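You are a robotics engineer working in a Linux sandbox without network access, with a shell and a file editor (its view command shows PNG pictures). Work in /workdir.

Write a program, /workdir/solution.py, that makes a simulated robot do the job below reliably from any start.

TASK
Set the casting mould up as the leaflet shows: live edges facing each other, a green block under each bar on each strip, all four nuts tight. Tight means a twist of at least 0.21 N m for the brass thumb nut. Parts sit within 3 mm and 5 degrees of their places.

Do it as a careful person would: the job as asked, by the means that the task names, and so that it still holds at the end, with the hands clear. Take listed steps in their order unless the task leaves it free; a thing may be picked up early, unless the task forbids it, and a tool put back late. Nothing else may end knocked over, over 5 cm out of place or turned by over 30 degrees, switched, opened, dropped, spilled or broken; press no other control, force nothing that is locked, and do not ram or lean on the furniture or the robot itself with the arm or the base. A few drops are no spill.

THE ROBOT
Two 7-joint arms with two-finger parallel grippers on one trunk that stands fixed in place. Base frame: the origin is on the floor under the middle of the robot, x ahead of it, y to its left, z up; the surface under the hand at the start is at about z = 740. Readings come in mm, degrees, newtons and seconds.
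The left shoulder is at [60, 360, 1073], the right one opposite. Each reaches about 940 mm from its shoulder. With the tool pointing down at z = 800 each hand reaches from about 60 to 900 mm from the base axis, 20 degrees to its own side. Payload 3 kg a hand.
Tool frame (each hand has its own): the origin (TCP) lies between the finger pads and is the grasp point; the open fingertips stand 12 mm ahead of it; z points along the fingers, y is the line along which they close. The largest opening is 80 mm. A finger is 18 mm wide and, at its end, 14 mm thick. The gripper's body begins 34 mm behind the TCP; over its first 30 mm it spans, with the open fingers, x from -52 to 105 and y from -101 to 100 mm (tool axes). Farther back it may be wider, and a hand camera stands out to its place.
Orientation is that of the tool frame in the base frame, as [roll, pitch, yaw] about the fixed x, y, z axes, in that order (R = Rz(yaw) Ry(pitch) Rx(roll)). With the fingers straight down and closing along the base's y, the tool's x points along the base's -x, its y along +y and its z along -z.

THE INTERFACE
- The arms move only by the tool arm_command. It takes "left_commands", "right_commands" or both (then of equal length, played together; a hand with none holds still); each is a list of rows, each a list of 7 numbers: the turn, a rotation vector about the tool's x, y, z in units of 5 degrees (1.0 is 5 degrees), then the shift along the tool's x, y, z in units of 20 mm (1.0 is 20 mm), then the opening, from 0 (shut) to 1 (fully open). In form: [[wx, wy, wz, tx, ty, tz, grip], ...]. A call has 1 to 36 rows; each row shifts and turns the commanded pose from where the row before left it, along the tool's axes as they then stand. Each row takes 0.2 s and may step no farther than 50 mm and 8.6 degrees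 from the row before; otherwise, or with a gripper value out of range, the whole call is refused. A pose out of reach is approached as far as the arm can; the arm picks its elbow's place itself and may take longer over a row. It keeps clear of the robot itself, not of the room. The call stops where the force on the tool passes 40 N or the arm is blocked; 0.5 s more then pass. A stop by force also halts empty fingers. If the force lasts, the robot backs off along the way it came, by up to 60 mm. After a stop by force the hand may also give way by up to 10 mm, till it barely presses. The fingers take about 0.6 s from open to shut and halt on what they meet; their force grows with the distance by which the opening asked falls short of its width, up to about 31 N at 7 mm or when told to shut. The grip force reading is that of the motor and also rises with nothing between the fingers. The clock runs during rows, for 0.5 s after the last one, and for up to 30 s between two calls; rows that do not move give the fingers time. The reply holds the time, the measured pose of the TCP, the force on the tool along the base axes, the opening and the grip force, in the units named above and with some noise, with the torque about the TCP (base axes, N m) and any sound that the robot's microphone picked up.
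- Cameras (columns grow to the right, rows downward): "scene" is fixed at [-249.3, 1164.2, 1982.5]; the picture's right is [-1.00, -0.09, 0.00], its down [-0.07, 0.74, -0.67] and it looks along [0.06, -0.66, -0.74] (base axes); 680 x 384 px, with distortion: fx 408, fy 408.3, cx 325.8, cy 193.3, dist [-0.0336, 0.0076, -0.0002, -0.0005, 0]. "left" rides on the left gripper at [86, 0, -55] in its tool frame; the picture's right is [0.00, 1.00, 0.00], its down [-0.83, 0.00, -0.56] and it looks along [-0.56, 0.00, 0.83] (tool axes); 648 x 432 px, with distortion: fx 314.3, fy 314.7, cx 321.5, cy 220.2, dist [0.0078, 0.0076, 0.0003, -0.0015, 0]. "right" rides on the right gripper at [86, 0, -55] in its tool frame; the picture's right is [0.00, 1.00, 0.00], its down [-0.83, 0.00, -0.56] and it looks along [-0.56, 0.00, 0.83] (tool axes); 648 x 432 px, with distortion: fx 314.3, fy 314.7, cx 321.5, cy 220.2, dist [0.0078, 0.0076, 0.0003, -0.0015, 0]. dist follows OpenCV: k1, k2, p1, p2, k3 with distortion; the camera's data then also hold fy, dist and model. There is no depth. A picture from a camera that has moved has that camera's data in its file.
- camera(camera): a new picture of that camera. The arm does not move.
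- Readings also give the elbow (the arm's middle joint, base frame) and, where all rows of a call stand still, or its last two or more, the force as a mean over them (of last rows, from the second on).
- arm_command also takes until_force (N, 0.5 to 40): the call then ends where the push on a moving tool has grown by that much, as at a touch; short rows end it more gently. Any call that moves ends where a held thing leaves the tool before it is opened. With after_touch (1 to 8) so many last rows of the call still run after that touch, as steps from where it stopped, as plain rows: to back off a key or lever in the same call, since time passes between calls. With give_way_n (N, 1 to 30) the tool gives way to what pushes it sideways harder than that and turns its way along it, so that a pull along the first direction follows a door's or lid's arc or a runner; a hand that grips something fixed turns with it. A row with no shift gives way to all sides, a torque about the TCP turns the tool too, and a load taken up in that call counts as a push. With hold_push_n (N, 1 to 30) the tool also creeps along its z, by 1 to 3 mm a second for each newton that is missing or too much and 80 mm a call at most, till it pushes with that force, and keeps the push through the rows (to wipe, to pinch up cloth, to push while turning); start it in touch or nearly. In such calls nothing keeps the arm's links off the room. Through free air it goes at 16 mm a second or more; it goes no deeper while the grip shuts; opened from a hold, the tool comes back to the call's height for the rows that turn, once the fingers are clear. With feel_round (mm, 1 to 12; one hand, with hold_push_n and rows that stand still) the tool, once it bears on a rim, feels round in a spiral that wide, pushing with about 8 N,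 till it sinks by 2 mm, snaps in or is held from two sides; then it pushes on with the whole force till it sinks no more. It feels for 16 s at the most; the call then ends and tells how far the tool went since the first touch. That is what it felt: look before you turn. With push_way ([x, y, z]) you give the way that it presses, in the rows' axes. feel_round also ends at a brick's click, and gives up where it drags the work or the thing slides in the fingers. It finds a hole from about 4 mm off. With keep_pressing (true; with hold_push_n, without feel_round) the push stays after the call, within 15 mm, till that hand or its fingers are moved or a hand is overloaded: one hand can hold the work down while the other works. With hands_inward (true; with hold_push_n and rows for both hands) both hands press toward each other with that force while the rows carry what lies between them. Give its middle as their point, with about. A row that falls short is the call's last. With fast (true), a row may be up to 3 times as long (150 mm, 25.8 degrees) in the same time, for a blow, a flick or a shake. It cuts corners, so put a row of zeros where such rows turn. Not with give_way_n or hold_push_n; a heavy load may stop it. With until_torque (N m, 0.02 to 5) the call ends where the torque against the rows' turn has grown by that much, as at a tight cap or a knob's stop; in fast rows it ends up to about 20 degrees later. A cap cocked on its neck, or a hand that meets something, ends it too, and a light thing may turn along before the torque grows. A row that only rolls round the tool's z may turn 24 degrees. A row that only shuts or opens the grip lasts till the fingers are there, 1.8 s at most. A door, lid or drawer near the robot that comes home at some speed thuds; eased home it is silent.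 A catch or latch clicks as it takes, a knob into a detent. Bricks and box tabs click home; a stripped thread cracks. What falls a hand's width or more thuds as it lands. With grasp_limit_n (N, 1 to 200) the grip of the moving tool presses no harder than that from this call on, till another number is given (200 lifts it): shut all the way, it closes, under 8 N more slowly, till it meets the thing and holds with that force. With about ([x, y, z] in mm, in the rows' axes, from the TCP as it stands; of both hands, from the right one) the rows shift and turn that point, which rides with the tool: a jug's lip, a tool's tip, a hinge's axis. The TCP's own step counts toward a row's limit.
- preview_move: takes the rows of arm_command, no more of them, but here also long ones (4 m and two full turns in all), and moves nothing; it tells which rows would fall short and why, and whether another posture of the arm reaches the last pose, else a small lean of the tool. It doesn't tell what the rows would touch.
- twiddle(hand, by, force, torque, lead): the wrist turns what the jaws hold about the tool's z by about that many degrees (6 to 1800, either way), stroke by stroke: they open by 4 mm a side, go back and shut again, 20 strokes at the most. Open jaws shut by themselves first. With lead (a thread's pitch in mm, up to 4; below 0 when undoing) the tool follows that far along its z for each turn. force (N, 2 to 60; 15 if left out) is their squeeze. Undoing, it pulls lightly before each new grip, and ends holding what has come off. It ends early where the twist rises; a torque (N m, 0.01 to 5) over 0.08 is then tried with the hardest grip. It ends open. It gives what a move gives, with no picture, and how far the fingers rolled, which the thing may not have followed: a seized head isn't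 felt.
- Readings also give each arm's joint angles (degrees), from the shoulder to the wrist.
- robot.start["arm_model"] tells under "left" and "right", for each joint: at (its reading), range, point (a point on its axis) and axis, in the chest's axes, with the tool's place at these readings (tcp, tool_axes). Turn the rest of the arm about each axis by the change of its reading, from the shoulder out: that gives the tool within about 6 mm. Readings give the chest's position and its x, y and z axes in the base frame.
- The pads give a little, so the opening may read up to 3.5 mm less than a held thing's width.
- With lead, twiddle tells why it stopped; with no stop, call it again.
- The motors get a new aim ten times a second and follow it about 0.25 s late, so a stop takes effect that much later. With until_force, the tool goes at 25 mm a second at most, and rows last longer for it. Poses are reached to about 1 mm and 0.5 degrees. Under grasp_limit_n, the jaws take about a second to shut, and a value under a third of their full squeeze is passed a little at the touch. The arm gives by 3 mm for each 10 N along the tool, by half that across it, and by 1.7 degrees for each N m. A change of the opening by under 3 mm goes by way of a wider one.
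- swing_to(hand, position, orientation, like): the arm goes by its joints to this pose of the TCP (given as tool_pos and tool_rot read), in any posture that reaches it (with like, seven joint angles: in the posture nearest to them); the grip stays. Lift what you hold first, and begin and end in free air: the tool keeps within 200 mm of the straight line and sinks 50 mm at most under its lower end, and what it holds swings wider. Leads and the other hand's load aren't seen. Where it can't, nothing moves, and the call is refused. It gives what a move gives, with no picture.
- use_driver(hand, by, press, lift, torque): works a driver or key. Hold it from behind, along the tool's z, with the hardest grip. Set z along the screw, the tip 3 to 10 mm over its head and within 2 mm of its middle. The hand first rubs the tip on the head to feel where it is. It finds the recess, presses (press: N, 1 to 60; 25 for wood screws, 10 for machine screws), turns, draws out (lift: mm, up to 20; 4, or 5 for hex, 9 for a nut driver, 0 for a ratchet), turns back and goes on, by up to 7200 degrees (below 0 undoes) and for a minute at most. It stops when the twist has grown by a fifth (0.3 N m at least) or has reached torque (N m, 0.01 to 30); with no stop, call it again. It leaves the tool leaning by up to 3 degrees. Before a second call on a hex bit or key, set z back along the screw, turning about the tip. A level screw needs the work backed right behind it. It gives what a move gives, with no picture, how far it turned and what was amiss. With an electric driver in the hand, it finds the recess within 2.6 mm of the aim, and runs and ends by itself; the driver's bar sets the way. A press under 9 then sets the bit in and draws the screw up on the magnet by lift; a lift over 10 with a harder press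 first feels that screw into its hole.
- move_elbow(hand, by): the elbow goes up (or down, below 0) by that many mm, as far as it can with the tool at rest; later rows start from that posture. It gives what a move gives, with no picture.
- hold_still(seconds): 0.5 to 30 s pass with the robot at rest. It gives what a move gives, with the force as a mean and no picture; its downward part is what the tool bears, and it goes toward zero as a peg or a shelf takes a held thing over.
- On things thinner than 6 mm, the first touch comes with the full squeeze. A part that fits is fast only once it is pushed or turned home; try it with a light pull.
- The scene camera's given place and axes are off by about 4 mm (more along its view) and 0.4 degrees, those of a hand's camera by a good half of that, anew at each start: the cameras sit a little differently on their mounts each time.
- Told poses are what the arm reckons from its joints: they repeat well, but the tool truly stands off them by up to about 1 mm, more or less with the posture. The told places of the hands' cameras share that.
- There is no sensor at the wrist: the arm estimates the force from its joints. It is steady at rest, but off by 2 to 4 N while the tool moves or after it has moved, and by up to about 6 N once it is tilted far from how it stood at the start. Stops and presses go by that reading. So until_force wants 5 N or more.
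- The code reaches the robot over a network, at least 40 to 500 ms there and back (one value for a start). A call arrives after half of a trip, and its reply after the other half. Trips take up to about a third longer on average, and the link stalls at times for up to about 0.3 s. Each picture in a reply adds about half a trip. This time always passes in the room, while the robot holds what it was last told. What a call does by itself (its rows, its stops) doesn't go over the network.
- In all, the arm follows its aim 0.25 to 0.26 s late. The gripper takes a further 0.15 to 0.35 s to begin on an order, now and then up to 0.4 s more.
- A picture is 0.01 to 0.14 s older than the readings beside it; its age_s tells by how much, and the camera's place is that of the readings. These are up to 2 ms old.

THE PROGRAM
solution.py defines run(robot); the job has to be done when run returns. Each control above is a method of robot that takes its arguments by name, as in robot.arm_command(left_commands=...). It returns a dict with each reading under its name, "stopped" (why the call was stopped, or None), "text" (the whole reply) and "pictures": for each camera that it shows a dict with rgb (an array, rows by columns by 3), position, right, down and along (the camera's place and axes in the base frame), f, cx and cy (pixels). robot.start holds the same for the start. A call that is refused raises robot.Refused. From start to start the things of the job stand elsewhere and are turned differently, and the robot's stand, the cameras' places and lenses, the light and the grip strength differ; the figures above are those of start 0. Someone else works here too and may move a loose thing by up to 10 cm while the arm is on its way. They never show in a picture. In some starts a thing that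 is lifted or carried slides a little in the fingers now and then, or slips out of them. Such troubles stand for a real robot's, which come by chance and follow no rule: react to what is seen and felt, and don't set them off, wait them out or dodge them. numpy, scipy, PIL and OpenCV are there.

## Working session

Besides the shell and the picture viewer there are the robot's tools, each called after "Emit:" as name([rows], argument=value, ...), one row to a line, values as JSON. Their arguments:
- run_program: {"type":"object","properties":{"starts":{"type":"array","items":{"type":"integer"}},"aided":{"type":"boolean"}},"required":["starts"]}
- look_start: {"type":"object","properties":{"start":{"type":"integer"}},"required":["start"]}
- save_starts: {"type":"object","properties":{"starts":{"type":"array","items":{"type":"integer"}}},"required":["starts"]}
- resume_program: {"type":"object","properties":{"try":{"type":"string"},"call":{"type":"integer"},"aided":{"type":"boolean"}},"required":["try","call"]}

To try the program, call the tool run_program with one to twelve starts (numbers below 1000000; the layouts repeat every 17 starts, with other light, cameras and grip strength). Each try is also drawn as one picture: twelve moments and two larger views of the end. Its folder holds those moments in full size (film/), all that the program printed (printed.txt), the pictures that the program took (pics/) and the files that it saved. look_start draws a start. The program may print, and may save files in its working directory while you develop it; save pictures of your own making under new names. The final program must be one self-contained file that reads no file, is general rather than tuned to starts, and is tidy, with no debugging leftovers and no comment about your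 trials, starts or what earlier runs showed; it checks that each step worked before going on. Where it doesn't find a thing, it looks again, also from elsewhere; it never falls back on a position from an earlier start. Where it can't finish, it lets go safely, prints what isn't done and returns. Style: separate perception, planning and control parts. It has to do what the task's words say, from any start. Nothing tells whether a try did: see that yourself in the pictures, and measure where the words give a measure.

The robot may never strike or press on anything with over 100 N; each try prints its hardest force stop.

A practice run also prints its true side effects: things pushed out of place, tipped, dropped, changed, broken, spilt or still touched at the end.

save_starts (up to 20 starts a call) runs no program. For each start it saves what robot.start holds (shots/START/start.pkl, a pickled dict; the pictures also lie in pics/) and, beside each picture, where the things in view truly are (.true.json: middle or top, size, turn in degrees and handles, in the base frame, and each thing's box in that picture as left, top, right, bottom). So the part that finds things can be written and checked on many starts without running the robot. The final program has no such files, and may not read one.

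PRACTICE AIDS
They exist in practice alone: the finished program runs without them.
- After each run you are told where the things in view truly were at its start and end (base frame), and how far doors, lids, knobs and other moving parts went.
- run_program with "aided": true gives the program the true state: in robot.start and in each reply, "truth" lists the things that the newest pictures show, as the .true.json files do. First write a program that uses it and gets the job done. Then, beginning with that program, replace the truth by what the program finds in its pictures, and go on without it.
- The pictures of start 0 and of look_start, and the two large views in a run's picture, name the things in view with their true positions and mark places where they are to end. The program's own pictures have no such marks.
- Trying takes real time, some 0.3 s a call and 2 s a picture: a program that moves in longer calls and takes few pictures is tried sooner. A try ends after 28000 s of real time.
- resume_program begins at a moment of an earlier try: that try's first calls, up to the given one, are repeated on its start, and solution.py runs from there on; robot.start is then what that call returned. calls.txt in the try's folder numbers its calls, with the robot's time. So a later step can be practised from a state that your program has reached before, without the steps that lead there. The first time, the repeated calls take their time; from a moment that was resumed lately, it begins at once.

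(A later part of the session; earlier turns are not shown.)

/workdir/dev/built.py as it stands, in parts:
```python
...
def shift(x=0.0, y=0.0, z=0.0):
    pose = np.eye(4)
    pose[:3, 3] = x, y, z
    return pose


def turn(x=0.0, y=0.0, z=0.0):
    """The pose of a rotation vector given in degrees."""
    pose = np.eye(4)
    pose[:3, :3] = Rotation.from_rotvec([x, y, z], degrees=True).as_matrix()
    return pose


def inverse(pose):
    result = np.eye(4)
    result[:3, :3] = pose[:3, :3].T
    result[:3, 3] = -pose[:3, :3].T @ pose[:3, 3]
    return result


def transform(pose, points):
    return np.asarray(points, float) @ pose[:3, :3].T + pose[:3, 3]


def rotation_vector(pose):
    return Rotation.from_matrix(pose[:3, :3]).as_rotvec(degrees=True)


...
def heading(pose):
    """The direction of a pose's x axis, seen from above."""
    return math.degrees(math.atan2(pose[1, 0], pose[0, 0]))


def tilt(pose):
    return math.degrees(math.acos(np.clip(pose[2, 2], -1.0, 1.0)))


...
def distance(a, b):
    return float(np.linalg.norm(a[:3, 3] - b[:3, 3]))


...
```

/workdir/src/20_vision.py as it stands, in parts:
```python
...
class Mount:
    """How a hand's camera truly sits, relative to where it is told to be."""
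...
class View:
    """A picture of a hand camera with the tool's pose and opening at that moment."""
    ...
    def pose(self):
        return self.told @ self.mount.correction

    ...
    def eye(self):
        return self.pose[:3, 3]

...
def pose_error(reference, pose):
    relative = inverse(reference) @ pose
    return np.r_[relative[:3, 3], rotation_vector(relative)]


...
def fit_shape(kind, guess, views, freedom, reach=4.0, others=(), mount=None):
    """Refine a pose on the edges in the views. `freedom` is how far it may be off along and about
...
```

```bash
cd /workdir; cat src/20_vision.py; cat dev/data.py; cat dev/build.sh; cat dev/lib0.py; ls dev runs
```

```text
# ======================================================================================
# Perception, 1: pictures, colours and the fitting of a known shape to its edges
# ======================================================================================

def ramp(values, low, high):
    return np.clip((values - low) / (high - low), 0.0, 1.0)


def colour_map(rgb, kind):
    """For each pixel, how much it looks like the material of a kind of part (0 to 1)."""
    smooth = cv2.GaussianBlur(rgb, (0, 0), 0.7)
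    red, green, blue = np.log(smooth + 6.0).transpose(2, 0, 1)
    warm, yellow = red - green, green - blue
    if kind == "base":
        return ramp(-np.hypot(warm, yellow), -0.30, -0.18) * ramp(smooth[..., 1], 50, 110)
    if kind == "bar":
        return ramp(-(red - blue), -0.28, -0.12) * ramp(warm, -0.33, -0.22) * ramp(red - blue, -0.55, -0.4)
    if kind.endswith("wall"):
        return ramp(blue - red, 0.50, 0.72) * ramp(-yellow, 0.18, 0.32)
    if kind == "block":
        return ramp(-warm, 0.50, 0.68) * ramp(yellow, 0.20, 0.36)
    if kind == "red strip":
        return ramp(warm, 0.45, 0.65) * ramp(smooth[..., 0], 35, 60)
    if kind == "yellow strip":
        return ramp(yellow, 0.48, 0.68) * ramp(-warm, -0.55, -0.42) * ramp(smooth[..., 0], 45, 75)
    if kind == "nut":
        return ramp(yellow, 0.50, 0.75) * ramp(-warm, -0.55, -0.42)
    return ramp(red - blue, 0.22, 0.36) * ramp(warm, 0.0, 0.08) * ramp(-warm, -0.45, -0.35)


@dataclass
class Mount:
    """How a hand's camera truly sits, relative to where it is told to be."""
    correction: np.ndarray = field(default_factory=lambda: np.eye(4))
    calibrated: bool = False


class View:
    """A picture of a hand camera with the tool's pose and opening at that moment."""

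    def __init__(self, picture, tool, opening, mount):
        self.pixels = np.asarray(picture["rgb"], np.uint8)
        self.height, self.width = self.pixels.shape[:2]
        self.focal = np.array([picture["f"], picture.get("fy", picture["f"])], float)
        self.centre = np.array([picture["cx"], picture["cy"]], float)
        self.distortion = np.asarray(picture.get("dist", np.zeros(5)), float)
        self.told = shift(*picture["position"])
        axes = np.array([picture["right"], picture["down"], picture["along"]], float).T
        self.told[:3, :3] = Rotation.from_matrix(axes).as_matrix()
        self.tool, self.opening, self.mount = tool, opening, mount
        self.rgb = self.pixels.astype(np.float32)
        self._colours, self._clear = {}, {}

    @property
    def pose(self):
        return self.told @ self.mount.correction

    @property
    def eye(self):
        return self.pose[:3, 3]

    def colour(self, kind):
        if kind not in self._colours:
            self._colours[kind] = colour_map(self.rgb, kind).astype(np.float32)
        return self._colours[kind]

    def project(self, points):
        """Pixels and depths of points given in the base frame."""
        local = transform(inverse(self.pose), points)
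        depth = np.maximum(local[..., 2], 1.0)
        x, y = np.clip(local[..., 0] / depth, -4, 4), np.clip(local[..., 1] / depth, -4, 4)
        k1, k2, p1, p2, k3 = self.distortion
        r2 = x * x + y * y
        capped = np.minimum(r2, 2.0)
        scale = 1 + capped * (k1 + capped * (k2 + capped * k3))
        bent = np.stack([x * scale + 2 * p1 * x * y + p2 * (r2 + 2 * x * x),
                         y * scale + 2 * p2 * x * y + p1 * (r2 + 2 * y * y)], axis=-1)
        return bent * self.focal + self.centre, depth

    def paint(self, bodies):
        """The mask of convex bodies, each given by its corners in the base frame."""
        mask = np.zeros((self.height, self.width), np.uint8)
        for corners in bodies:
            pixels, depth = self.project(corners)
            if (depth > 5.0).sum() >= 3:
                hull = cv2.convexHull(np.round(pixels[depth > 5.0] * 8).astype(np.int32))
                cv2.fillConvexPoly(mask, hull, 1, shift=3)
        return mask

    @property
    def clear(self):
        """The mask of pixels that show neither the fingers nor the picture's border."""
        calibrated = self.mount.calibrated
        if calibrated not in self._clear:
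            fingers = self.paint(transform(self.tool, box_corners(finger_boxes(self.opening))))
            grow = 9 if calibrated else 35
            clear = 1 - cv2.dilate(fingers, cv2.getStructuringElement(cv2.MORPH_ELLIPSE, (grow, grow)))
            clear[:4], clear[-3:], clear[:, :3], clear[:, -3:] = 0, 0, 0, 0
            self._clear[calibrated] = clear.astype(np.float32)
        return self._clear[calibrated]

    @staticmethod
    def sample(image, pixels, method=cv2.INTER_LINEAR):
        grid = np.asarray(pixels, np.float32).reshape(len(pixels), -1, 2)
        values = cv2.remap(image, grid, None, method, borderMode=cv2.BORDER_CONSTANT)
        return values.reshape(pixels.shape[:-1] + image.shape[2:])

    def shows(self, points):
        return self.sample(self.clear, self.project(points)[0]) > 0.99


def hidden_by(things, points, eye, margin):
    """Which points lie behind or right beside the things, given as (kind, pose) pairs."""
    hidden = np.zeros(len(points), bool)
    if not len(points):
        return hidden
    middle = points.mean(axis=0)
    spread = np.linalg.norm(points - middle, axis=1).max()
    for kind, pose in things:
        along = np.clip((pose[:3, 3] - middle) @ (eye - middle) / np.sum((eye - middle) ** 2), 0, 1)
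        if np.linalg.norm(pose[:3, 3] - middle - along * (eye - middle)) < spread + SHAPES[kind].size[0]:
            back = inverse(pose)
            for solid in SHAPES[kind].solids:
                hidden |= solid.hides(transform(back, points), transform(back, eye), margin)
    return hidden


def visible_edges(kind, pose, view, others):
    """The edge samples that a view should show: points and tangents in the part's frame,
    the way out of the part, and which of them lie on its outline."""
    shape = SHAPES[kind]
    core, tangent, normal_a, normal_b = (shape.edges[:, i:i + 3] for i in (0, 3, 6, 9))
    radius, recess = shape.edges[:, 12:13], shape.edges[:, 13] > 0
    eye = transform(inverse(pose), view.eye)
    sight = unit(eye - core)
    facing_a, facing_b = (normal_a * sight).sum(axis=1), (normal_b * sight).sum(axis=1)
    outline = (facing_a * facing_b < 0) & ~recess
    crease = (facing_a > 0.15) & ((facing_b > 0.15) | recess)
    upright_edge = np.abs(tangent[:, 2]) > 0.9
    crease &= ~upright_edge | ((normal_a * normal_b).sum(axis=1) < 0.5)
    middle = unit(normal_a + normal_b)
    across = unit(np.cross(tangent, sight))
    across *= np.where((across * middle).sum(axis=1, keepdims=True) < 0, -1, 1)
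    points = core + radius * np.where(outline[:, None], across, middle)
    keep = (outline | crease) & (np.abs((tangent * sight).sum(axis=1)) < 0.96)
    for solid in shape.self_hiding:
        keep &= ~solid.hides(points, eye, 0.0)
    world = transform(pose, points)
    keep &= view.shows(world)
    keep[keep] = ~hidden_by(others, world[keep], view.eye, 2.5 if kind == "base" else 0.8)
    return points[keep], tangent[keep], across[keep], outline[keep]


@dataclass
class Matches:
    """Edge samples of a part with the places where a picture shows those edges."""
    view: View
    points: np.ndarray
    pixels: np.ndarray
    normals: np.ndarray
    weights: np.ndarray
    outline: np.ndarray

    def residuals(self, pose):
        return ((self.view.project(transform(pose, self.points))[0] - self.pixels) * self.normals).sum(axis=1)


def match_edges(kind, pose, view, others, reach):
    """Search across each visible edge, up to `reach` mm, for the step in the picture."""
    points, tangents, outward, outline = visible_edges(kind, pose, view, others)
    if len(points) < 3:
        return None
    pixels, depth = view.project(transform(pose, points))
    along = unit(view.project(transform(pose, points + 0.2 * tangents))[0] - pixels)
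    normals = np.c_[along[:, 1], -along[:, 0]]
    out = view.project(transform(pose, points + 0.2 * outward))[0] - pixels
    normals *= np.where((normals * out).sum(axis=1) < 0, -1, 1)[:, None]
    span = np.maximum(reach * view.focal[0] / depth, 2.0)
    spacing = np.maximum(span / 12, 0.4)
    offsets = spacing[:, None] * np.arange(-19, 20)
    line = pixels[:, None] + offsets[..., None] * normals[:, None]
    profile = sum(view.sample(view.rgb, line + side * along[:, None], cv2.INTER_CUBIC) for side in (-1, 0, 1)) / 3
    before, after = profile[:, 3:-7], profile[:, 7:-3]
    step = np.linalg.norm(after - before, axis=2)
    contrast = step / (np.linalg.norm(after + before, axis=2) / 2 + 40.0)
    colour = view.sample(view.colour(kind), line)
    inside, outside = np.maximum(colour[:, :-10], colour[:, 2:-8]), colour[:, 10:]
    if kind == "base":
        evidence = np.where((before - after).sum(axis=2) > 0, 1.0, 0.0) * (0.2 + inside)
    elif kind == "bar":
        evidence = 0.3 + 0.7 * np.maximum(inside, outside)
    elif kind.endswith("strip"):
        evidence = 0.05 + np.where(outline[:, None], inside * (1 - 0.6 * outside), np.maximum(inside, outside))
    else:
        evidence = np.where(outline[:, None], 0.03 + inside * (1 - 0.8 * outside), 0.5 * np.maximum(inside, outside))
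    offsets = offsets[:, 5:-5]
    usable = np.zeros(step.shape, bool)
    usable[:, 1:-1] = (step[:, 1:-1] >= step[:, :-2]) & (step[:, 1:-1] > step[:, 2:])
    usable &= (np.abs(offsets) <= span[:, None]) & (view.sample(view.clear, line[:, 5:-5]) > 0.99)
    strength = usable * np.tanh(contrast / 0.2) * evidence
    best = np.clip((strength * np.exp(-0.7 * (offsets / span[:, None]) ** 2)).argmax(axis=1), 1, step.shape[1] - 2)
    rows = np.arange(len(best))
    left, peak, right = (step[rows, best + i] for i in (-1, 0, 1))
    fine = np.clip(0.5 * (left - right) / np.minimum(left - 2 * peak + right, -1e-6), -1, 1)
    found = pixels + (offsets[rows, best] + fine * spacing)[:, None] * normals
    return Matches(view, points, found, normals, ramp(strength[rows, best], 0.05, 0.35), outline)


def nudged(pose, step):
    """The pose after a shift (mm) and a turn (degrees) along its own axes."""
    return pose @ shift(*step[:3]) @ turn(*step[3:])


def pose_error(reference, pose):
    relative = inverse(reference) @ pose
    return np.r_[relative[:3, 3], rotation_vector(relative)]


def pose_jacobian(match, pose):
    """How the residuals of the matches change with a nudge of the part's pose."""
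    view = match.view
    relative = inverse(view.pose) @ pose
    local = transform(relative, match.points)
    gradient = match.normals * view.focal / local[:, 2:]
    gradient = np.c_[gradient, -(gradient * local[:, :2]).sum(axis=1) / local[:, 2]]
    own = gradient @ relative[:3, :3]
    part = np.c_[own, np.radians(np.cross(match.points, own))]
    camera = -np.c_[gradient, np.radians(np.cross(local, gradient))]
    return part, camera


@dataclass
class Fit:
    """A part's pose as the pictures show it, and how well they bear it out."""
    pose: np.ndarray
    support: float = 0.0
    count: int = 0
    spread: np.ndarray = field(default_factory=lambda: np.full(6, 99.0))
    score: float = 0.0


def fit_shape(kind, guess, views, freedom, reach=4.0, others=(), mount=None):
    """Refine a pose on the edges in the views. `freedom` is how far it may be off along and about
    its own axes. With a mount, that camera's seat on its hand is refined as well."""
    pose = guess.copy()
    prior = 1.0 / np.r_[freedom, (3.0, 3.0, 3.0, 0.3, 0.3, 0.3) if mount else ()] ** 2
    size = len(prior)
    reaches = [reach] + [reach * 0.6 ** i for i in range(8) if reach * 0.6 ** i > 1.0] + [0.8]
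    for reach in reaches:
        matches = [m for m in (match_edges(kind, pose, view, others, reach) for view in views) if m]
        if not matches:
            return Fit(guess)
        for _ in range(3):
            offset = np.r_[pose_error(guess, pose), pose_error(np.eye(4), mount.correction) if mount else ()]
            normal, slope = np.diag(prior), prior * offset
            for match in matches:
                residuals = match.residuals(pose)
                scale = max(0.35, 0.25 * reach * match.view.focal[0] / np.linalg.norm(match.view.eye - pose[:3, 3]))
                weights = match.weights / (1 + (residuals / scale) ** 2) / max(scale, 0.7) ** 2
                jacobian = np.hstack(pose_jacobian(match, pose))[:, :size]
                normal = normal + jacobian.T @ (jacobian * weights[:, None])
                slope = slope + jacobian.T @ (weights * residuals)
            step = -np.linalg.solve(normal, slope)
            pose = nudged(pose, step[:6])
            if mount:
                mount.correction = nudged(mount.correction, step[6:])
    hits = np.concatenate([(np.abs(m.residuals(pose)) < 1.2) & (m.weights > 0.15) for m in matches])
    votes = np.concatenate([np.where(m.outline | (kind == "base"), 1.0, 0.4) for m in matches])
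    support = float(hits @ votes / (votes.sum() + 2.0))
    return Fit(pose, support, int(hits.sum()), np.sqrt(np.diag(np.linalg.inv(normal)))[:6])


def colour_agreement(kind, pose, views, others=()):
    """The share of the part's picture that has its colour, and of a band around it that has too."""
    shape = SHAPES[kind]
    sums = np.zeros(4)
    for view in views:
        body = view.paint([transform(pose, solid.corners) for solid in shape.solids])
        if not body.any():
            continue
        x, y, width, height = cv2.boundingRect(body)
        window = np.s_[max(y - 12, 0):y + height + 12, max(x - 12, 0):x + width + 12]
        covered = view.paint([transform(p, solid.corners) for k, p in others for solid in SHAPES[k].solids[k == "base":]])
        valid = view.clear[window] * (1 - cv2.dilate(covered[window], np.ones((3, 3), np.uint8)))
        face = view.paint([transform(pose, corners) for corners in shape.coloured])[window]
        inner = cv2.erode(face, np.ones((3, 3), np.uint8)) * valid
        band = int(np.clip(2.5 * view.focal[0] / np.linalg.norm(view.eye - pose[:3, 3]), 3, 8))
        grown = [cv2.dilate(body[window], np.ones((2 * n + 1, 2 * n + 1), np.uint8)) for n in (1, band + 1)]
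        ring = (grown[1] - grown[0]) * valid
        colour = view.colour(kind)[window]
        sums += (colour * inner).sum(), inner.sum(), (colour * ring).sum(), ring.sum()
    return sums[0] / (sums[1] + 10.0), sums[2] / (sums[3] + 10.0)

import sys,glob,json,os; sys.path.insert(0,'/workdir/dev')
os.environ['OMP_NUM_THREADS']='1'; os.environ['OPENBLAS_NUM_THREADS']='1'
from built import *
from vt import load
from PIL import Image
np.set_printoptions(precision=2,suppress=True,linewidth=160)
KN={'brass thumb nut':'nut','hold-down bar':'bar','long mould wall':'long wall','short mould wall':'short wall','mould base':'base','pressure block':'block','red live-edge strip':'red strip','yellow live-edge strip':'yellow strip'}
NOM=shift(85.7,0,-54.2); NOM[:3,:3]=np.array([[0,1,0],[-0.8265,0,-0.5629],[-0.5629,0,0.8265]]).T
SURV={int(d.split('start')[1]):d for d in glob.glob('/workdir/runs/00[89]_start*')}
def getview(f,mounts,opening=80):
    p=load(f); h=f.split('_')[-1][:-4]; v=View(p,None,opening,mounts[h]); v.tool=v.told@inverse(NOM); v.hand=h; v.file=f; return v
def survey(s):
    d=SURV[s]; mounts={'left':Mount(),'right':Mount()}
    vs=[getview(f,mounts) for f in sorted(glob.glob(d+'/pics/*.png')) if 'scene' not in f and '/000' not in f]
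    T=[]
    for t in json.load(open(d+'/truth.json')):
        if t['name'] in KN:
            P=shift(*t['centre'])@turn(z=t['yaw']); k=KN[t['name']]
            if k=='base': P[2,3]=758
            T.append((k,P,t['tilt']))
    return vs,mounts,T
def overlay(v,things,scale=2,crop=None,clear=False):
    im=v.pixels.copy()
    if clear: im[v.clear<0.5]=im[v.clear<0.5]//2+np.array([100,0,0],np.uint8)
    im=cv2.resize(im,None,fx=scale,fy=scale,interpolation=cv2.INTER_CUBIC)
    for k,P in things:
        pts=visible_edges(k,P,v,[])[0]
        if len(pts):
            for u in v.project(transform(P,pts))[0]: cv2.circle(im,(int((u[0]+.5)*scale),int((u[1]+.5)*scale)),1,(255,0,255),-1)
    if crop is not None:
        u=v.project(crop[0])[0]*scale; h=int(crop[1]*scale); im=cv2.getRectSubPix(im,(2*h,2*h),(float(u[0]),float(u[1])))
    return im
def sheet(ims,cols,out='/tmp/m0.png'):
    h=max(i.shape[0] for i in ims); w=max(i.shape[1] for i in ims); W=np.zeros((h*((len(ims)+cols-1)//cols),w*cols,3),np.uint8)
    for n,i in enumerate(ims): W[n//cols*h:n//cols*h+i.shape[0],n%cols*w:n%cols*w+i.shape[1]]=i
    Image.fromarray(W).save(out)
#!/bin/bash
cd /workdir; cat src/[0-9]*.py > dev/built.py; cat dev/built.py "$@" > solution.py; python3 -m py_compile solution.py
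import numpy as np, math, time, pickle
from scipy.spatial.transform import Rotation as Rot
def R_of(rpy): return Rot.from_euler('xyz',rpy,degrees=True).as_matrix()
def rpy_of(R): return Rot.from_matrix(R).as_euler('xyz',degrees=True).tolist()
def Rz(a): return Rot.from_euler('z',a,degrees=True).as_matrix()
def Ry(a): return Rot.from_euler('y',a,degrees=True).as_matrix()
def Rx(a): return Rot.from_euler('x',a,degrees=True).as_matrix()
DOWN=np.diag([-1.,1,-1])
class B:
    def __init__(s,robot):
        s.r=robot; s.last=robot.start; s.grip={'left':1.,'right':1.}
    def pose(s,h): return np.array(s.last[h+'_tool_pos']),R_of(s.last[h+'_tool_rot'])
    def rows(s,p0,R0,p1,R1,g,step=45,ang=8):
        rv=Rot.from_matrix(R0.T@R1).as_rotvec()
        n=max(1,int(math.ceil(max(np.linalg.norm(p1-p0)/step,np.degrees(np.linalg.norm(rv))/ang))))
        out=[];R=R0;dR=Rot.from_rotvec(rv/n).as_matrix()
        for i in range(n):
            out.append(list(np.degrees(rv/n)/5)+list(R.T@(p1-p0)/n/20)+[g]); R=R@dR
        return [[float(x) for x in r] for r in out]
    def move(s,h,p,R=None,g=None,step=45,ang=8,**kw):
        p0,R0=s.pose(h)
        if R is None: R=R0
        if g is not None: s.grip[h]=g
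        rows=s.rows(p0,R0,np.array(p,float),R,s.grip[h],step,ang)
        for i in range(0,len(rows),36):
            s.last=s.r.arm_command(**{h+'_commands':rows[i:i+36]},**kw)
        pp,RR=s.pose(h)
        print(h,'move',np.round(p,1),'err',np.round(pp-p,1),'ang %.1f'%np.degrees(Rot.from_matrix(RR.T@R).magnitude()),s.last['stopped'],'F',s.last[h+'_force'],'w',s.last[h+'_width'],'t',s.last['t'],list(s.last.get('pictures',{})))
        return s.last
    def pic(s,h):
        r=s.r.camera(camera=h); return r['pictures'][h]
dev:
build.sh
built.py
cal.pkl
data.py
lib0.py
meas.py
mont.py
vt.py

runs:
002_start1
003_start0
004_start0
005_start0
006_start0
007_start0
008_start13
008_start15
008_start3
008_start4
008_start6
008_start8
009_start1
009_start10
009_start11
009_start12
009_start14
009_start16
009_start2
009_start5
009_start7
009_start9
010_start0
```

View /workdir/start0/pics/000_scene.png

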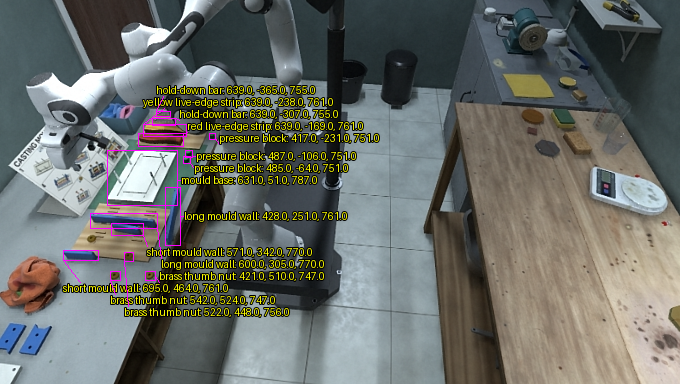

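```bash
cd /workdir; nproc; free -g; ls runs/009_start1 runs/009_start1/pics; cat runs/009_start1/truth.json | head -60; cat dev/vt.py; cat dev/mont.py; python3 -c "import cv2,scipy,numpy; print(cv2.__version__,scipy.__version__,numpy.__version__)"; python3 dev/mont.py /tmp/m0.png 4 0.75 $(ls runs/009_start1/pics/*.png | grep -v scene | grep -v 000_ | head -14)
```

```text
2
               total        used        free      shared  buff/cache   available
Mem:               3           0           3           0           0           3
Swap:              0           0           0
runs/009_start1:
calls.txt
film
film.png
pics
printed.txt
solution.py
truth.json

runs/009_start1/pics:
000_left.json
000_left.png
000_right.json
000_right.png
000_scene.json
000_scene.png
002_left.json
002_left.png
003_right.json
003_right.png
005_left.json
005_left.png
007_right.json
007_right.png
009_left.json
009_left.png
010_right.json
010_right.png
013_left.json
013_left.png
014_right.json
014_right.png
017_left.json
017_left.png
020_left.json
020_left.png
023_left.json
023_left.png
028_right.json
028_right.png
030_right.json
030_right.png
033_right.json
033_right.png
[{"name": "mould base", "centre": [532.0, -27.0, 787.0], "size": [290.0, 190.0, 94.0], "yaw": -90.0, "tilt": 0, "foot_top_z": [740.0, 834.0]}, {"name": "long mould wall", "centre": [500.0, 195.0, 770.0], "size": [250.0, 12.0, 42.0], "yaw": -180.0, "tilt": 0, "foot_top_z": [749.0, 791.0]}, {"name": "short mould wall", "centre": [425.0, 315.0, 770.0], "size": [106.0, 12.0, 42.0], "yaw": -180.0, "tilt": 0, "foot_top_z": [749.0, 791.0]}, {"name": "red live-edge strip", "centre": [493.0, -248.0, 761.0], "size": [196.0, 38.0, 24.0], "yaw": 174.0, "tilt": 0, "foot_top_z": [749.0, 773.0]}, {"name": "hold-down bar", "centre": [525.0, -354.0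, 755.0], "size": [184.0, 22.0, 12.0], "yaw": -13.0, "tilt": 0, "foot_top_z": [749.0, 761.0]}, {"name": "long mould wall", "centre": [519.0, 377.0, 770.0], "size": [250.0, 12.0, 42.0], "yaw": 93.0, "tilt": 0, "foot_top_z": [749.0, 791.0]}, {"name": "short mould wall", "centre": [316.0, 358.0, 761.0], "size": [106.0, 12.0, 42.0], "yaw": -77.0, "tilt": 0, "foot_top_z": [740.0, 782.0]}, {"name": "yellow live-edge strip", "centre": [329.0, -355.0, 752.0], "size": [196.0, 38.0, 24.0], "yaw": -90.0, "tilt": 0, "foot_top_z": [740.0, 764.0]}, {"name": "hold-down bar", "centre": [540.0, -425.0, 755.0], "size": [184.0, 22.0, 12.0], "yaw": -180.0, "tilt": 0, "foot_top_z": [749.0, 761.0]}, {"name": "pressure block", "centre": [393.0, -360.0, 760.0], "size": [24.0, 24.0, 22.0], "yaw": 153.0, "tilt": 0, "foot_top_z": [749.0, 771.0]}, {"name": "pressure block", "centre": [340.0, -108.0, 751.0], "size": [24.0, 24.0, 22.0], "yaw": 161.0, "tilt": 0, "foot_top_z": [740.0, 762.0]}, {"name": "pressure block", "centre": [393.0, -147.0, 751.0], "size": [24.0, 24.0, 22.0], "yaw": -178.0, "tilt": 0, "foot_top_z": [740.0, 762.0]}, {"name": "pressure block", "centre": [358.0, 6.0, 751.0], "size": [24.0, 24.0, 22.0], "yaw": 153.0, "tilt": 0, "foot_top_z": [740.0, 762.0]}, {"name": "brass thumb nut", "centre": [321.0, 227.0, 747.0], "size": [29.0, 29.0, 15.0], "yaw": 146.0, "tilt": 0, "foot_top_z": [740.0, 755.0]}, {"name": "brass thumb nut", "centre": [632.0, 442.0, 747.0], "size": [29.0, 29.0, 15.0], "yaw": -95.0, "tilt": 0, "foot_top_z": [740.0, 755.0]}, {"name": "brass thumb nut", "centre": [706.0, 277.0, 747.0], "size": [29.0, 29.0, 15.0], "yaw": -45.0, "tilt": 0, "foot_top_z": [740.0, 755.0]}]import json,numpy as np,cv2
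from PIL import Image
def load(path):
    d=json.load(open(path.replace('.png','.json'))); d['rgb']=np.array(Image.open(path).convert('RGB')); return d
def proj(d,P):
    P=np.asarray(P,float); q=(P-np.array(d['position']))@np.array([d['right'],d['down'],d['along']]).T
    x,y=q[...,0]/q[...,2],q[...,1]/q[...,2]; k1,k2,p1,p2,k3=d['dist']; r=x*x+y*y; s=1+k1*r+k2*r*r+k3*r**3
    return np.stack([d['f']*(x*s+2*p1*x*y+p2*(r+2*x*x))+d['cx'],d['fy']*(y*s+p1*(r+2*y*y)+2*p2*x*y)+d['cy']],-1)
def rect(d,c,yaw,z,half,res):
    a=np.radians(yaw); ex=np.array([np.cos(a),np.sin(a),0]); ey=np.array([-np.sin(a),np.cos(a),0])
    u=np.arange(-half[0],half[0]+1e-6,res); v=np.arange(half[1],-half[1]-1e-6,-res)
    P=np.array([c[0],c[1],z])+u[None,:,None]*ex+v[:,None,None]*ey
    m=proj(d,P).astype(np.float32)
    return cv2.remap(d['rgb'],m[...,0],m[...,1],cv2.INTER_CUBIC)
import sys
from PIL import Image
# usage: mont.py out cols scale files...
out,cols,sc=sys.argv[1],int(sys.argv[2]),float(sys.argv[3]); f=sys.argv[4:]
ims=[Image.open(x).convert('RGB') for x in f]
w=int(max(i.width for i in ims)*sc);h=int(max(i.height for i in ims)*sc)
W=Image.new('RGB',(w*cols,h*((len(f)+cols-1)//cols)))
for i,im in enumerate(ims): W.paste(im.resize((int(im.width*sc),int(im.height*sc)),Image.LANCZOS),((i%cols)*w,(i//cols)*h))
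W.save(out)
4.12.0 1.16.1 2.3.5
```

View /tmp/m0.png

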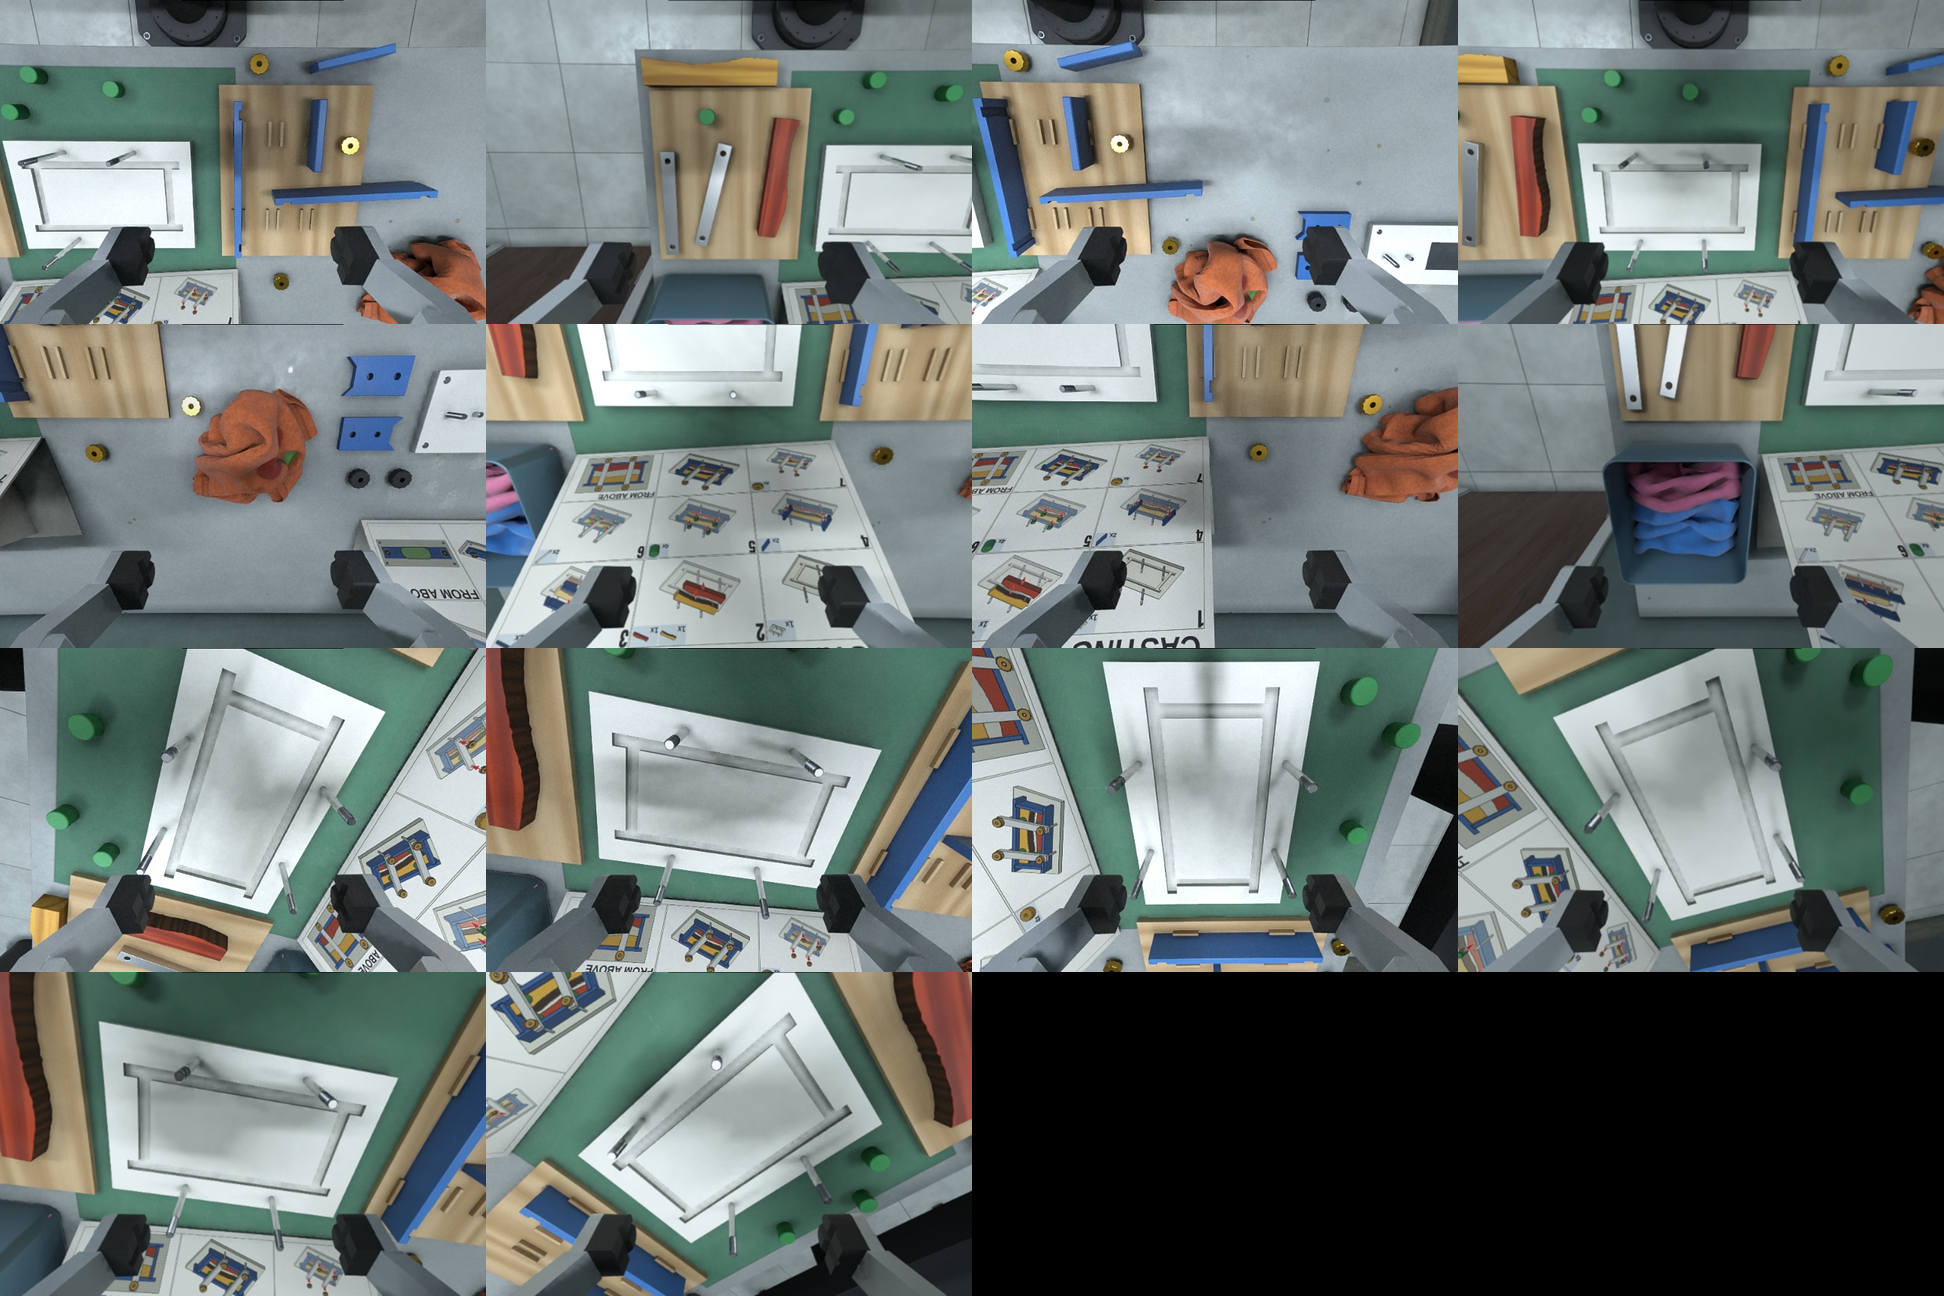

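```bash
cd /workdir; cat > src/50_arm.py <<'EOF'

# ======================================================================================
# Control, 1: one arm with its gripper and camera
# ======================================================================================

FULL_OPENING = 80.0


def rows_between(poses, grip, step=48.0, angle=8.3):
    """Rows of arm_command that lead through the poses, from the first one on."""
    rows = []
    for start, end in zip(poses, poses[1:]):
        twist = rotation_vector(inverse(start) @ end)
        count = max(1, math.ceil(max(distance(start, end) / step, np.linalg.norm(twist) / angle)))
        for i in range(count):
            axes = (start @ turn(*(twist * i / count)))[:3, :3]
            rows.append([*(twist / count / 5), *(axes.T @ (end[:3, 3] - start[:3, 3]) / count / 20), grip])
    return np.array(rows).tolist()


class Arm:
    """`pose` is where the tool is measured to be, `aim` where it was last sent."""

    def __init__(self, robot, side):
        self.robot, self.side = robot, side
        self.mount = Mount()
        self.grip = 1.0
        self.read(robot.start)
        self.aim = self.pose

    def read(self, reply):
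        self.pose = shift(*reply[f"{self.side}_tool_pos"])
        self.pose[:3, :3] = Rotation.from_euler("xyz", reply[f"{self.side}_tool_rot"], degrees=True).as_matrix()
        self.force = np.array(reply[f"{self.side}_force"], float)
        self.torque = np.array(reply[f"{self.side}_torque"], float)
        self.width = reply[f"{self.side}_width"]
        self.joints = np.array(reply[f"{self.side}_joint angles"], float)
        self.stopped, self.text = reply.get("stopped"), reply.get("text", "")

    def send(self, rows, **options):
        for first in range(0, len(rows), 36):
            self.read(self.robot.arm_command(**{f"{self.side}_commands": rows[first:first + 36]}, **options))
            if self.stopped:
                break

    def move(self, *poses, step=48.0, rest=0, **options):
        """Go through the poses; False if something stopped the arm."""
        self.send(rows_between([self.aim, *poses] + [poses[-1]] * rest, self.grip, step), **options)
        self.aim = self.pose if self.stopped else poses[-1]
        return not self.stopped

    def reaches(self, *poses):
        rows = rows_between([self.aim, *poses], self.grip, 400.0, 60.0)
        return "every row is in reach" in self.robot.preview_move(**{f"{self.side}_commands": rows})["text"]

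    def open_to(self, width, **options):
        self.grip = float(np.clip(width / FULL_OPENING, 0.0, 1.0))
        self.move(self.aim, rest=1, **options)

    def look(self):
        picture = self.robot.camera(camera=self.side)["pictures"][self.side]
        return View(picture, self.pose, self.width, self.mount)
EOF
cat > dev/exp1.py <<'EOF'

np.set_printoptions(precision=2,suppress=True,linewidth=200)
DOWN=np.diag([-1.,1,-1,1])
def tool(p,yaw=0,lean=0): return shift(*p)@turn(z=yaw)@turn(y=lean)@DOWN
NOM=shift(85.7,0,-54.2); NOM[:3,:3]=np.array([[0,1,0],[-0.8265,0,-0.5629],[-0.5629,0,0.8265]]).T
def viewpose(target,yaw,lean,d):
    T=tool((0,0,0),yaw,lean); C=T@NOM
    T[:3,3]=np.array(target)-C[:3,2]*d-C[:3,3]; return T
def rep(a,tag,target=None):
    t=a.aim if target is None else target
    print(tag,'err',(a.pose[:3,3]-t[:3,3]),rotation_vector(a.pose@inverse(t)),'F',a.force,'T',a.torque,'w',a.width,a.stopped)
def settle(a,target,n=5,tag='settle'):
    for i in range(n):
        e=a.pose[:3,3]-target[:3,3]; r=rotation_vector(a.pose@inverse(target))
        rep(a,tag,target)
        if np.abs(e).max()<0.2 and np.abs(r).max()<0.1: break
        new=turn(*-r)@a.aim; new[:3,3]=a.aim[:3,3]-e
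        a.move(new,rest=1)
def run(robot):
    L=Arm(robot,'left'); R=Arm(robot,'right')
    R.move(tool((400,-520,1080)))
    B=shift(532,-27,758)@turn(z=-90)
    vs=[]
    for yaw in (-70,10,90):
        L.move(viewpose(B[:3,3],yaw,8,270),rest=2); vs.append(L.look())
        print('cam in tool',pose_error(NOM,inverse(L.pose)@vs[-1].told))
    f=fit_shape('base',B,vs,(5,5,.6,.05,.05,3),8,mount=L.mount); L.mount.calibrated=True; B=f.pose
    print('base',B[:3,3],heading(B),f.support,pose_error(np.eye(4),L.mount.correction))
    W=shift(500,195,770)@turn(z=180)
    vs=[]
    for yaw in (90,0):
        L.move(viewpose(W[:3,3],yaw,15,230),rest=2); vs.append(L.look())
    f=fit_shape('long wall',W,vs,(3,3,1,1,1,2),4); W=f.pose
    print('wall',W[:3,3],rotation_vector(inverse(turn(z=180))@W),f.support,f.spread)
    G=tool(W[:3,3]+(0,0,19),heading(W)-180)
    L.grip=40/80
    L.move(shift(z=60)@G); L.move(G,step=15); settle(L,G)
    L.open_to(0); rep(L,'grasp'); print(L.text)
    grip=inverse(L.pose)@W
    L.move(shift(z=30)@G,step=10); L.move(shift(z=125)@G,rest=2); rep(L,'lift')
    v=L.look()
    f=fit_shape('long wall',L.pose@grip,[v],(.3,1,2,1,3,1),2); print('inhand',pose_error(L.pose@grip,f.pose),f.support,f.spread)
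    # near groove (-y): notch (-y local) must face +y  -> yaw 180 in base
    S=B@shift(0,-56,15)@turn(z=180)
    T=S@inverse(grip); print('target yaw',heading(T@DOWN))
    L.move(shift(z=125)@T,rest=2); v1=L.look()
    L.move(shift(z=20)@T,step=20,rest=2); v=L.look()
    f=fit_shape('long wall',L.pose@grip,[v],(.3,1,2,1,3,1),2); print('inhand',pose_error(L.pose@grip,f.pose),f.support,f.spread)
    fb=fit_shape('base',B,[v],(2,2,.3,.05,.05,1),3,others=[('long wall',f.pose)]); print('base again',pose_error(B,fb.pose),fb.support,fb.spread)
    L.move(shift(z=9)@T,step=5,rest=1); settle(L,shift(z=9)@T,8)
    L.look()
    L.move(shift(z=-12)@L.aim,step=2,until_force=6); rep(L,'down',T); print(L.text)
    L.look()
    L.open_to(30); L.move(shift(z=120)@L.aim)
    vs=[]
    for yaw in (90,0):
        L.move(viewpose(B[:3,3],yaw,8,270),rest=2); vs.append(L.look())
    fb=fit_shape('base',B,vs,(2,2,.3,.05,.05,1),3,others=[('long wall',S)]); print('base again',pose_error(B,fb.pose),fb.support,fb.spread)
    f=fit_shape('long wall',S,vs,(3,3,3,3,3,2),4); print('placed',pose_error(fb.pose@inverse(B)@S,f.pose),f.support,f.spread)
    # nut
    N=shift(321,227,747.5)
    N=shift(632,442,747.5)
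    vs=[]
    for yaw in (0,):
        L.grip=1; L.move(viewpose(N[:3,3],yaw,25,170),rest=2); vs.append(L.look())
        L.move(tool(N[:3,3]+(0,0,60),yaw),rest=2); vs.append(L.look())
    f=fit_shape('nut',N,vs,(3,3,3,5,5,.1),4); N=f.pose; print('nut',N[:3,3],tilt(N),f.support,f.spread)
    G=tool(N[:3,3]+(0,0,8),0); L.grip=.6
    L.move(G,step=15); settle(L,G); L.open_to(0); rep(L,'grasp'); grip=inverse(L.pose)@N
    L.move(shift(z=150)@G,rest=2); v=L.look()
    f=fit_shape('nut',L.pose@grip,[v],(2,2,2,3,3,.1),2); print('inhand',pose_error(L.pose@grip,f.pose),f.support,f.spread)
    grip=inverse(L.pose)@f.pose
    B=fb.pose
    top=transform(B,(-55,77,76+7.5)); T=tool(top,0); T[:3,3]+=top-(T@grip)[:3,3]
    L.move(shift(z=55)@T); L.move(shift(z=4)@T,step=10,rest=1); settle(L,shift(z=4)@T); L.look()
    L.move(shift(z=-25)@L.aim,step=2,until_force=6); rep(L,'down',T); print(L.text); L.look()
    r=robot.twiddle(hand='left',by=720,lead=1.25,force=15,torque=0.25); L.read(r); L.aim=L.pose; print(r['text']); rep(L,'twiddle',T); L.look()
    r=robot.twiddle(hand='left',by=1440,lead=1.25,force=15,torque=0.25); L.read(r); L.aim=L.pose; print(r['text']); rep(L,'twiddle',T); L.look()
EOF
dev/build.sh dev/exp1.py
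```

```text
(no output)
```

Emit:
run_program(starts=[1])

```text
start 1: the program ran to its end; ended at 91 s after 72 calls; force stops 0; side effects: none; picture: runs/011_start1/film.png
truly, at the start (base frame, mm): mould base middle [532.0, -27.0, 787.0], turned -90.0 degrees; long mould wall middle [500.0, 195.0, 770.0], turned -180.0 degrees; short mould wall middle [425.0, 315.0, 770.0], turned -180.0 degrees; red live-edge strip middle [493.0, -248.0, 761.0], turned 174.0 degrees; hold-down bar middle [525.0, -354.0, 755.0], turned -13.0 degrees; long mould wall middle [519.0, 377.0, 770.0], turned 93.0 degrees; short mould wall middle [316.0, 358.0, 761.0], turned -77.0 degrees; yellow live-edge strip middle [329.0, -355.0, 752.0], turned -90.0 degrees; hold-down bar middle [540.0, -425.0, 755.0], turned -180.0 degrees; pressure block middle [393.0, -360.0, 760.0], turned 153.0 degrees; pressure block middle [340.0, -108.0, 751.0], turned 161.0 degrees; pressure block middle [393.0, -147.0, 751.0], turned -178.0 degrees; pressure block middle [358.0, 6.0, 751.0], turned 153.0 degrees; brass thumb nut middle [321.0, 227.0, 747.0], turned 146.0 degrees; brass thumb nut middle [632.0, 442.0, 747.0], turned -95.0 degrees; brass thumb nut middle [706.0, 277.0, 747.0], turned -45.0 degrees
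truly, at the end (base frame, mm): mould base middle [532.0, -27.0, 787.0], turned -90.0 degrees; long mould wall middle [476.0, -28.0, 776.0], turned 90.0 degrees; short mould wall middle [425.0, 315.0, 770.0], turned -180.0 degrees; red live-edge strip middle [493.0, -248.0, 761.0], turned 174.0 degrees; hold-down bar middle [525.0, -354.0, 755.0], turned -13.0 degrees; long mould wall middle [519.0, 377.0, 770.0], turned 93.0 degrees; short mould wall middle [316.0, 358.0, 761.0], turned -77.0 degrees; yellow live-edge strip middle [329.0, -355.0, 752.0], turned -90.0 degrees; hold-down bar middle [540.0, -425.0, 755.0], turned -180.0 degrees; pressure block middle [393.0, -360.0, 760.0], turned 153.0 degrees; pressure block middle [393.0, -147.0, 751.0], turned -178.0 degrees; brass thumb nut middle [321.0, 227.0, 747.0], turned 146.0 degrees; brass thumb nut middle [632.0, 442.0, 747.0], turned -95.0 degrees; brass thumb nut middle [706.0, 277.0, 747.0], turned -45.0 degrees; brass thumb nut middle [442.0, 372.0, 756.0], turned -96.0 degrees; timber parts board middle [500.0, -325.0, 744.0], turned -90.0 degrees
h: 0.0
left_grasp_force: 32.7
left_joint angles: [8.1, 78.3, 74.9, 138.9, -93.6, 71.6, -208.4]
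left_elbow: [360.0, 237.0, 1116.0]
right_tool_pos: [400.1, -518.9, 1080.2]
right_tool_rot: [-180.0, 0.0, -180.0]
right_force: [0.0, -0.5, 1.4]
right_torque: [0.09, 0.0, -0.04]
right_width: 80.1
right_grasp_force: 0.0
right_joint angles: [-8.9, -32.2, -14.7, 147.7, -8.7, 63.9, -17.7]
right_elbow: [-43.2, -365.0, 1383.0]
left joints allow a turn about the tool's z of: [0.0, -320.0]
chest position: [0.1, -0.0, 1073.0]
chest axes: [[1.0, 0.0, 0.0], [0.0, 1.0, 0.0], [0.0, 0.0, 1.0]]
t: 88.6
left_tool_pos: [33.3, -81.9, 780.5]
left_tool_rot: [179.8, 0.3, -174.4]
left_force: [-0.2, 0.9, -0.1]
left_mean force: [-0.23, 0.84, -0.14]
left_torque: [-0.16, 0.12, 0.1]
left_width: 0.0
left_grasp_force: 33.0
left_joint angles: [8.1, 78.3, 74.9, 138.9, -93.6, 71.6, -208.4]
left_elbow: [360.0, 237.0, 1116.0]
right_tool_pos: [400.2, -518.9, 1080.2]
right_tool_rot: [-180.0, 0.0, -180.0]
right_force: [-0.5, -1.2, 1.2]
right_mean force: [-0.27, -0.92, 1.28]
right_torque: [0.19, -0.07, -0.04]
right_width: 80.1
right_grasp_force: 0.0
right_joint angles: [-8.9, -32.1, -14.7, 147.7, -8.7, 63.9, -17.7]
right_elbow: [-43.2, -365.0, 1383.0]
chest position: [0.1, -0.0, 1073.0]
chest axes: [[1.0, 0.0, 0.0], [0.0, 1.0, 0.0], [0.0, 0.0, 1.0]]
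fingers rolled: 0.0
strokes: 0
stopped: the jaws are shut, and hold nothing
twiddle err [113.35 231.24 -99.73] [ 0.21 -0.29  5.6 ] F [-0.2  0.9 -0.1] T [-0.16  0.12  0.1 ] w 0.0 the jaws are shut, and hold nothing
t: 91.0
left_tool_pos: [33.3, -82.0, 780.5]
left_tool_rot: [179.8, 0.3, -174.4]
left_force: [0.0, 0.8, -0.1]
left_mean force: [-0.13, 0.85, -0.17]
left_torque: [-0.18, 0.12, 0.06]
left_width: 0.0
left_grasp_force: 32.4
left_joint angles: [8.1, 78.3, 74.9, 138.9, -93.6, 71.6, -208.4]
left_elbow: [360.0, 237.0, 1116.0]
right_tool_pos: [400.2, -518.9, 1080.2]
right_tool_rot: [-180.0, 0.0, -180.0]
right_force: [-0.6, -1.7, 0.7]
right_mean force: [-0.58, -1.49, 0.85]
right_torque: [0.22, -0.09, -0.04]
right_width: 80.1
right_grasp_force: 0.0
right_joint angles: [-8.9, -32.1, -14.7, 147.7, -8.7, 63.9, -17.7]
right_elbow: [-43.2, -365.0, 1383.0]
chest position: [0.1, -0.0, 1073.0]
chest axes: [[1.0, 0.0, 0.0], [0.0, 1.0, 0.0], [0.0, 0.0, 1.0]]
fingers rolled: 0.0
strokes: 0
stopped: the jaws are shut, and hold nothing
twiddle err [113.35 231.14 -99.73] [ 0.21 -0.29  5.6 ] F [ 0.   0.8 -0.1] T [-0.18  0.12  0.06] w 0.0 the jaws are shut, and hold nothing
```

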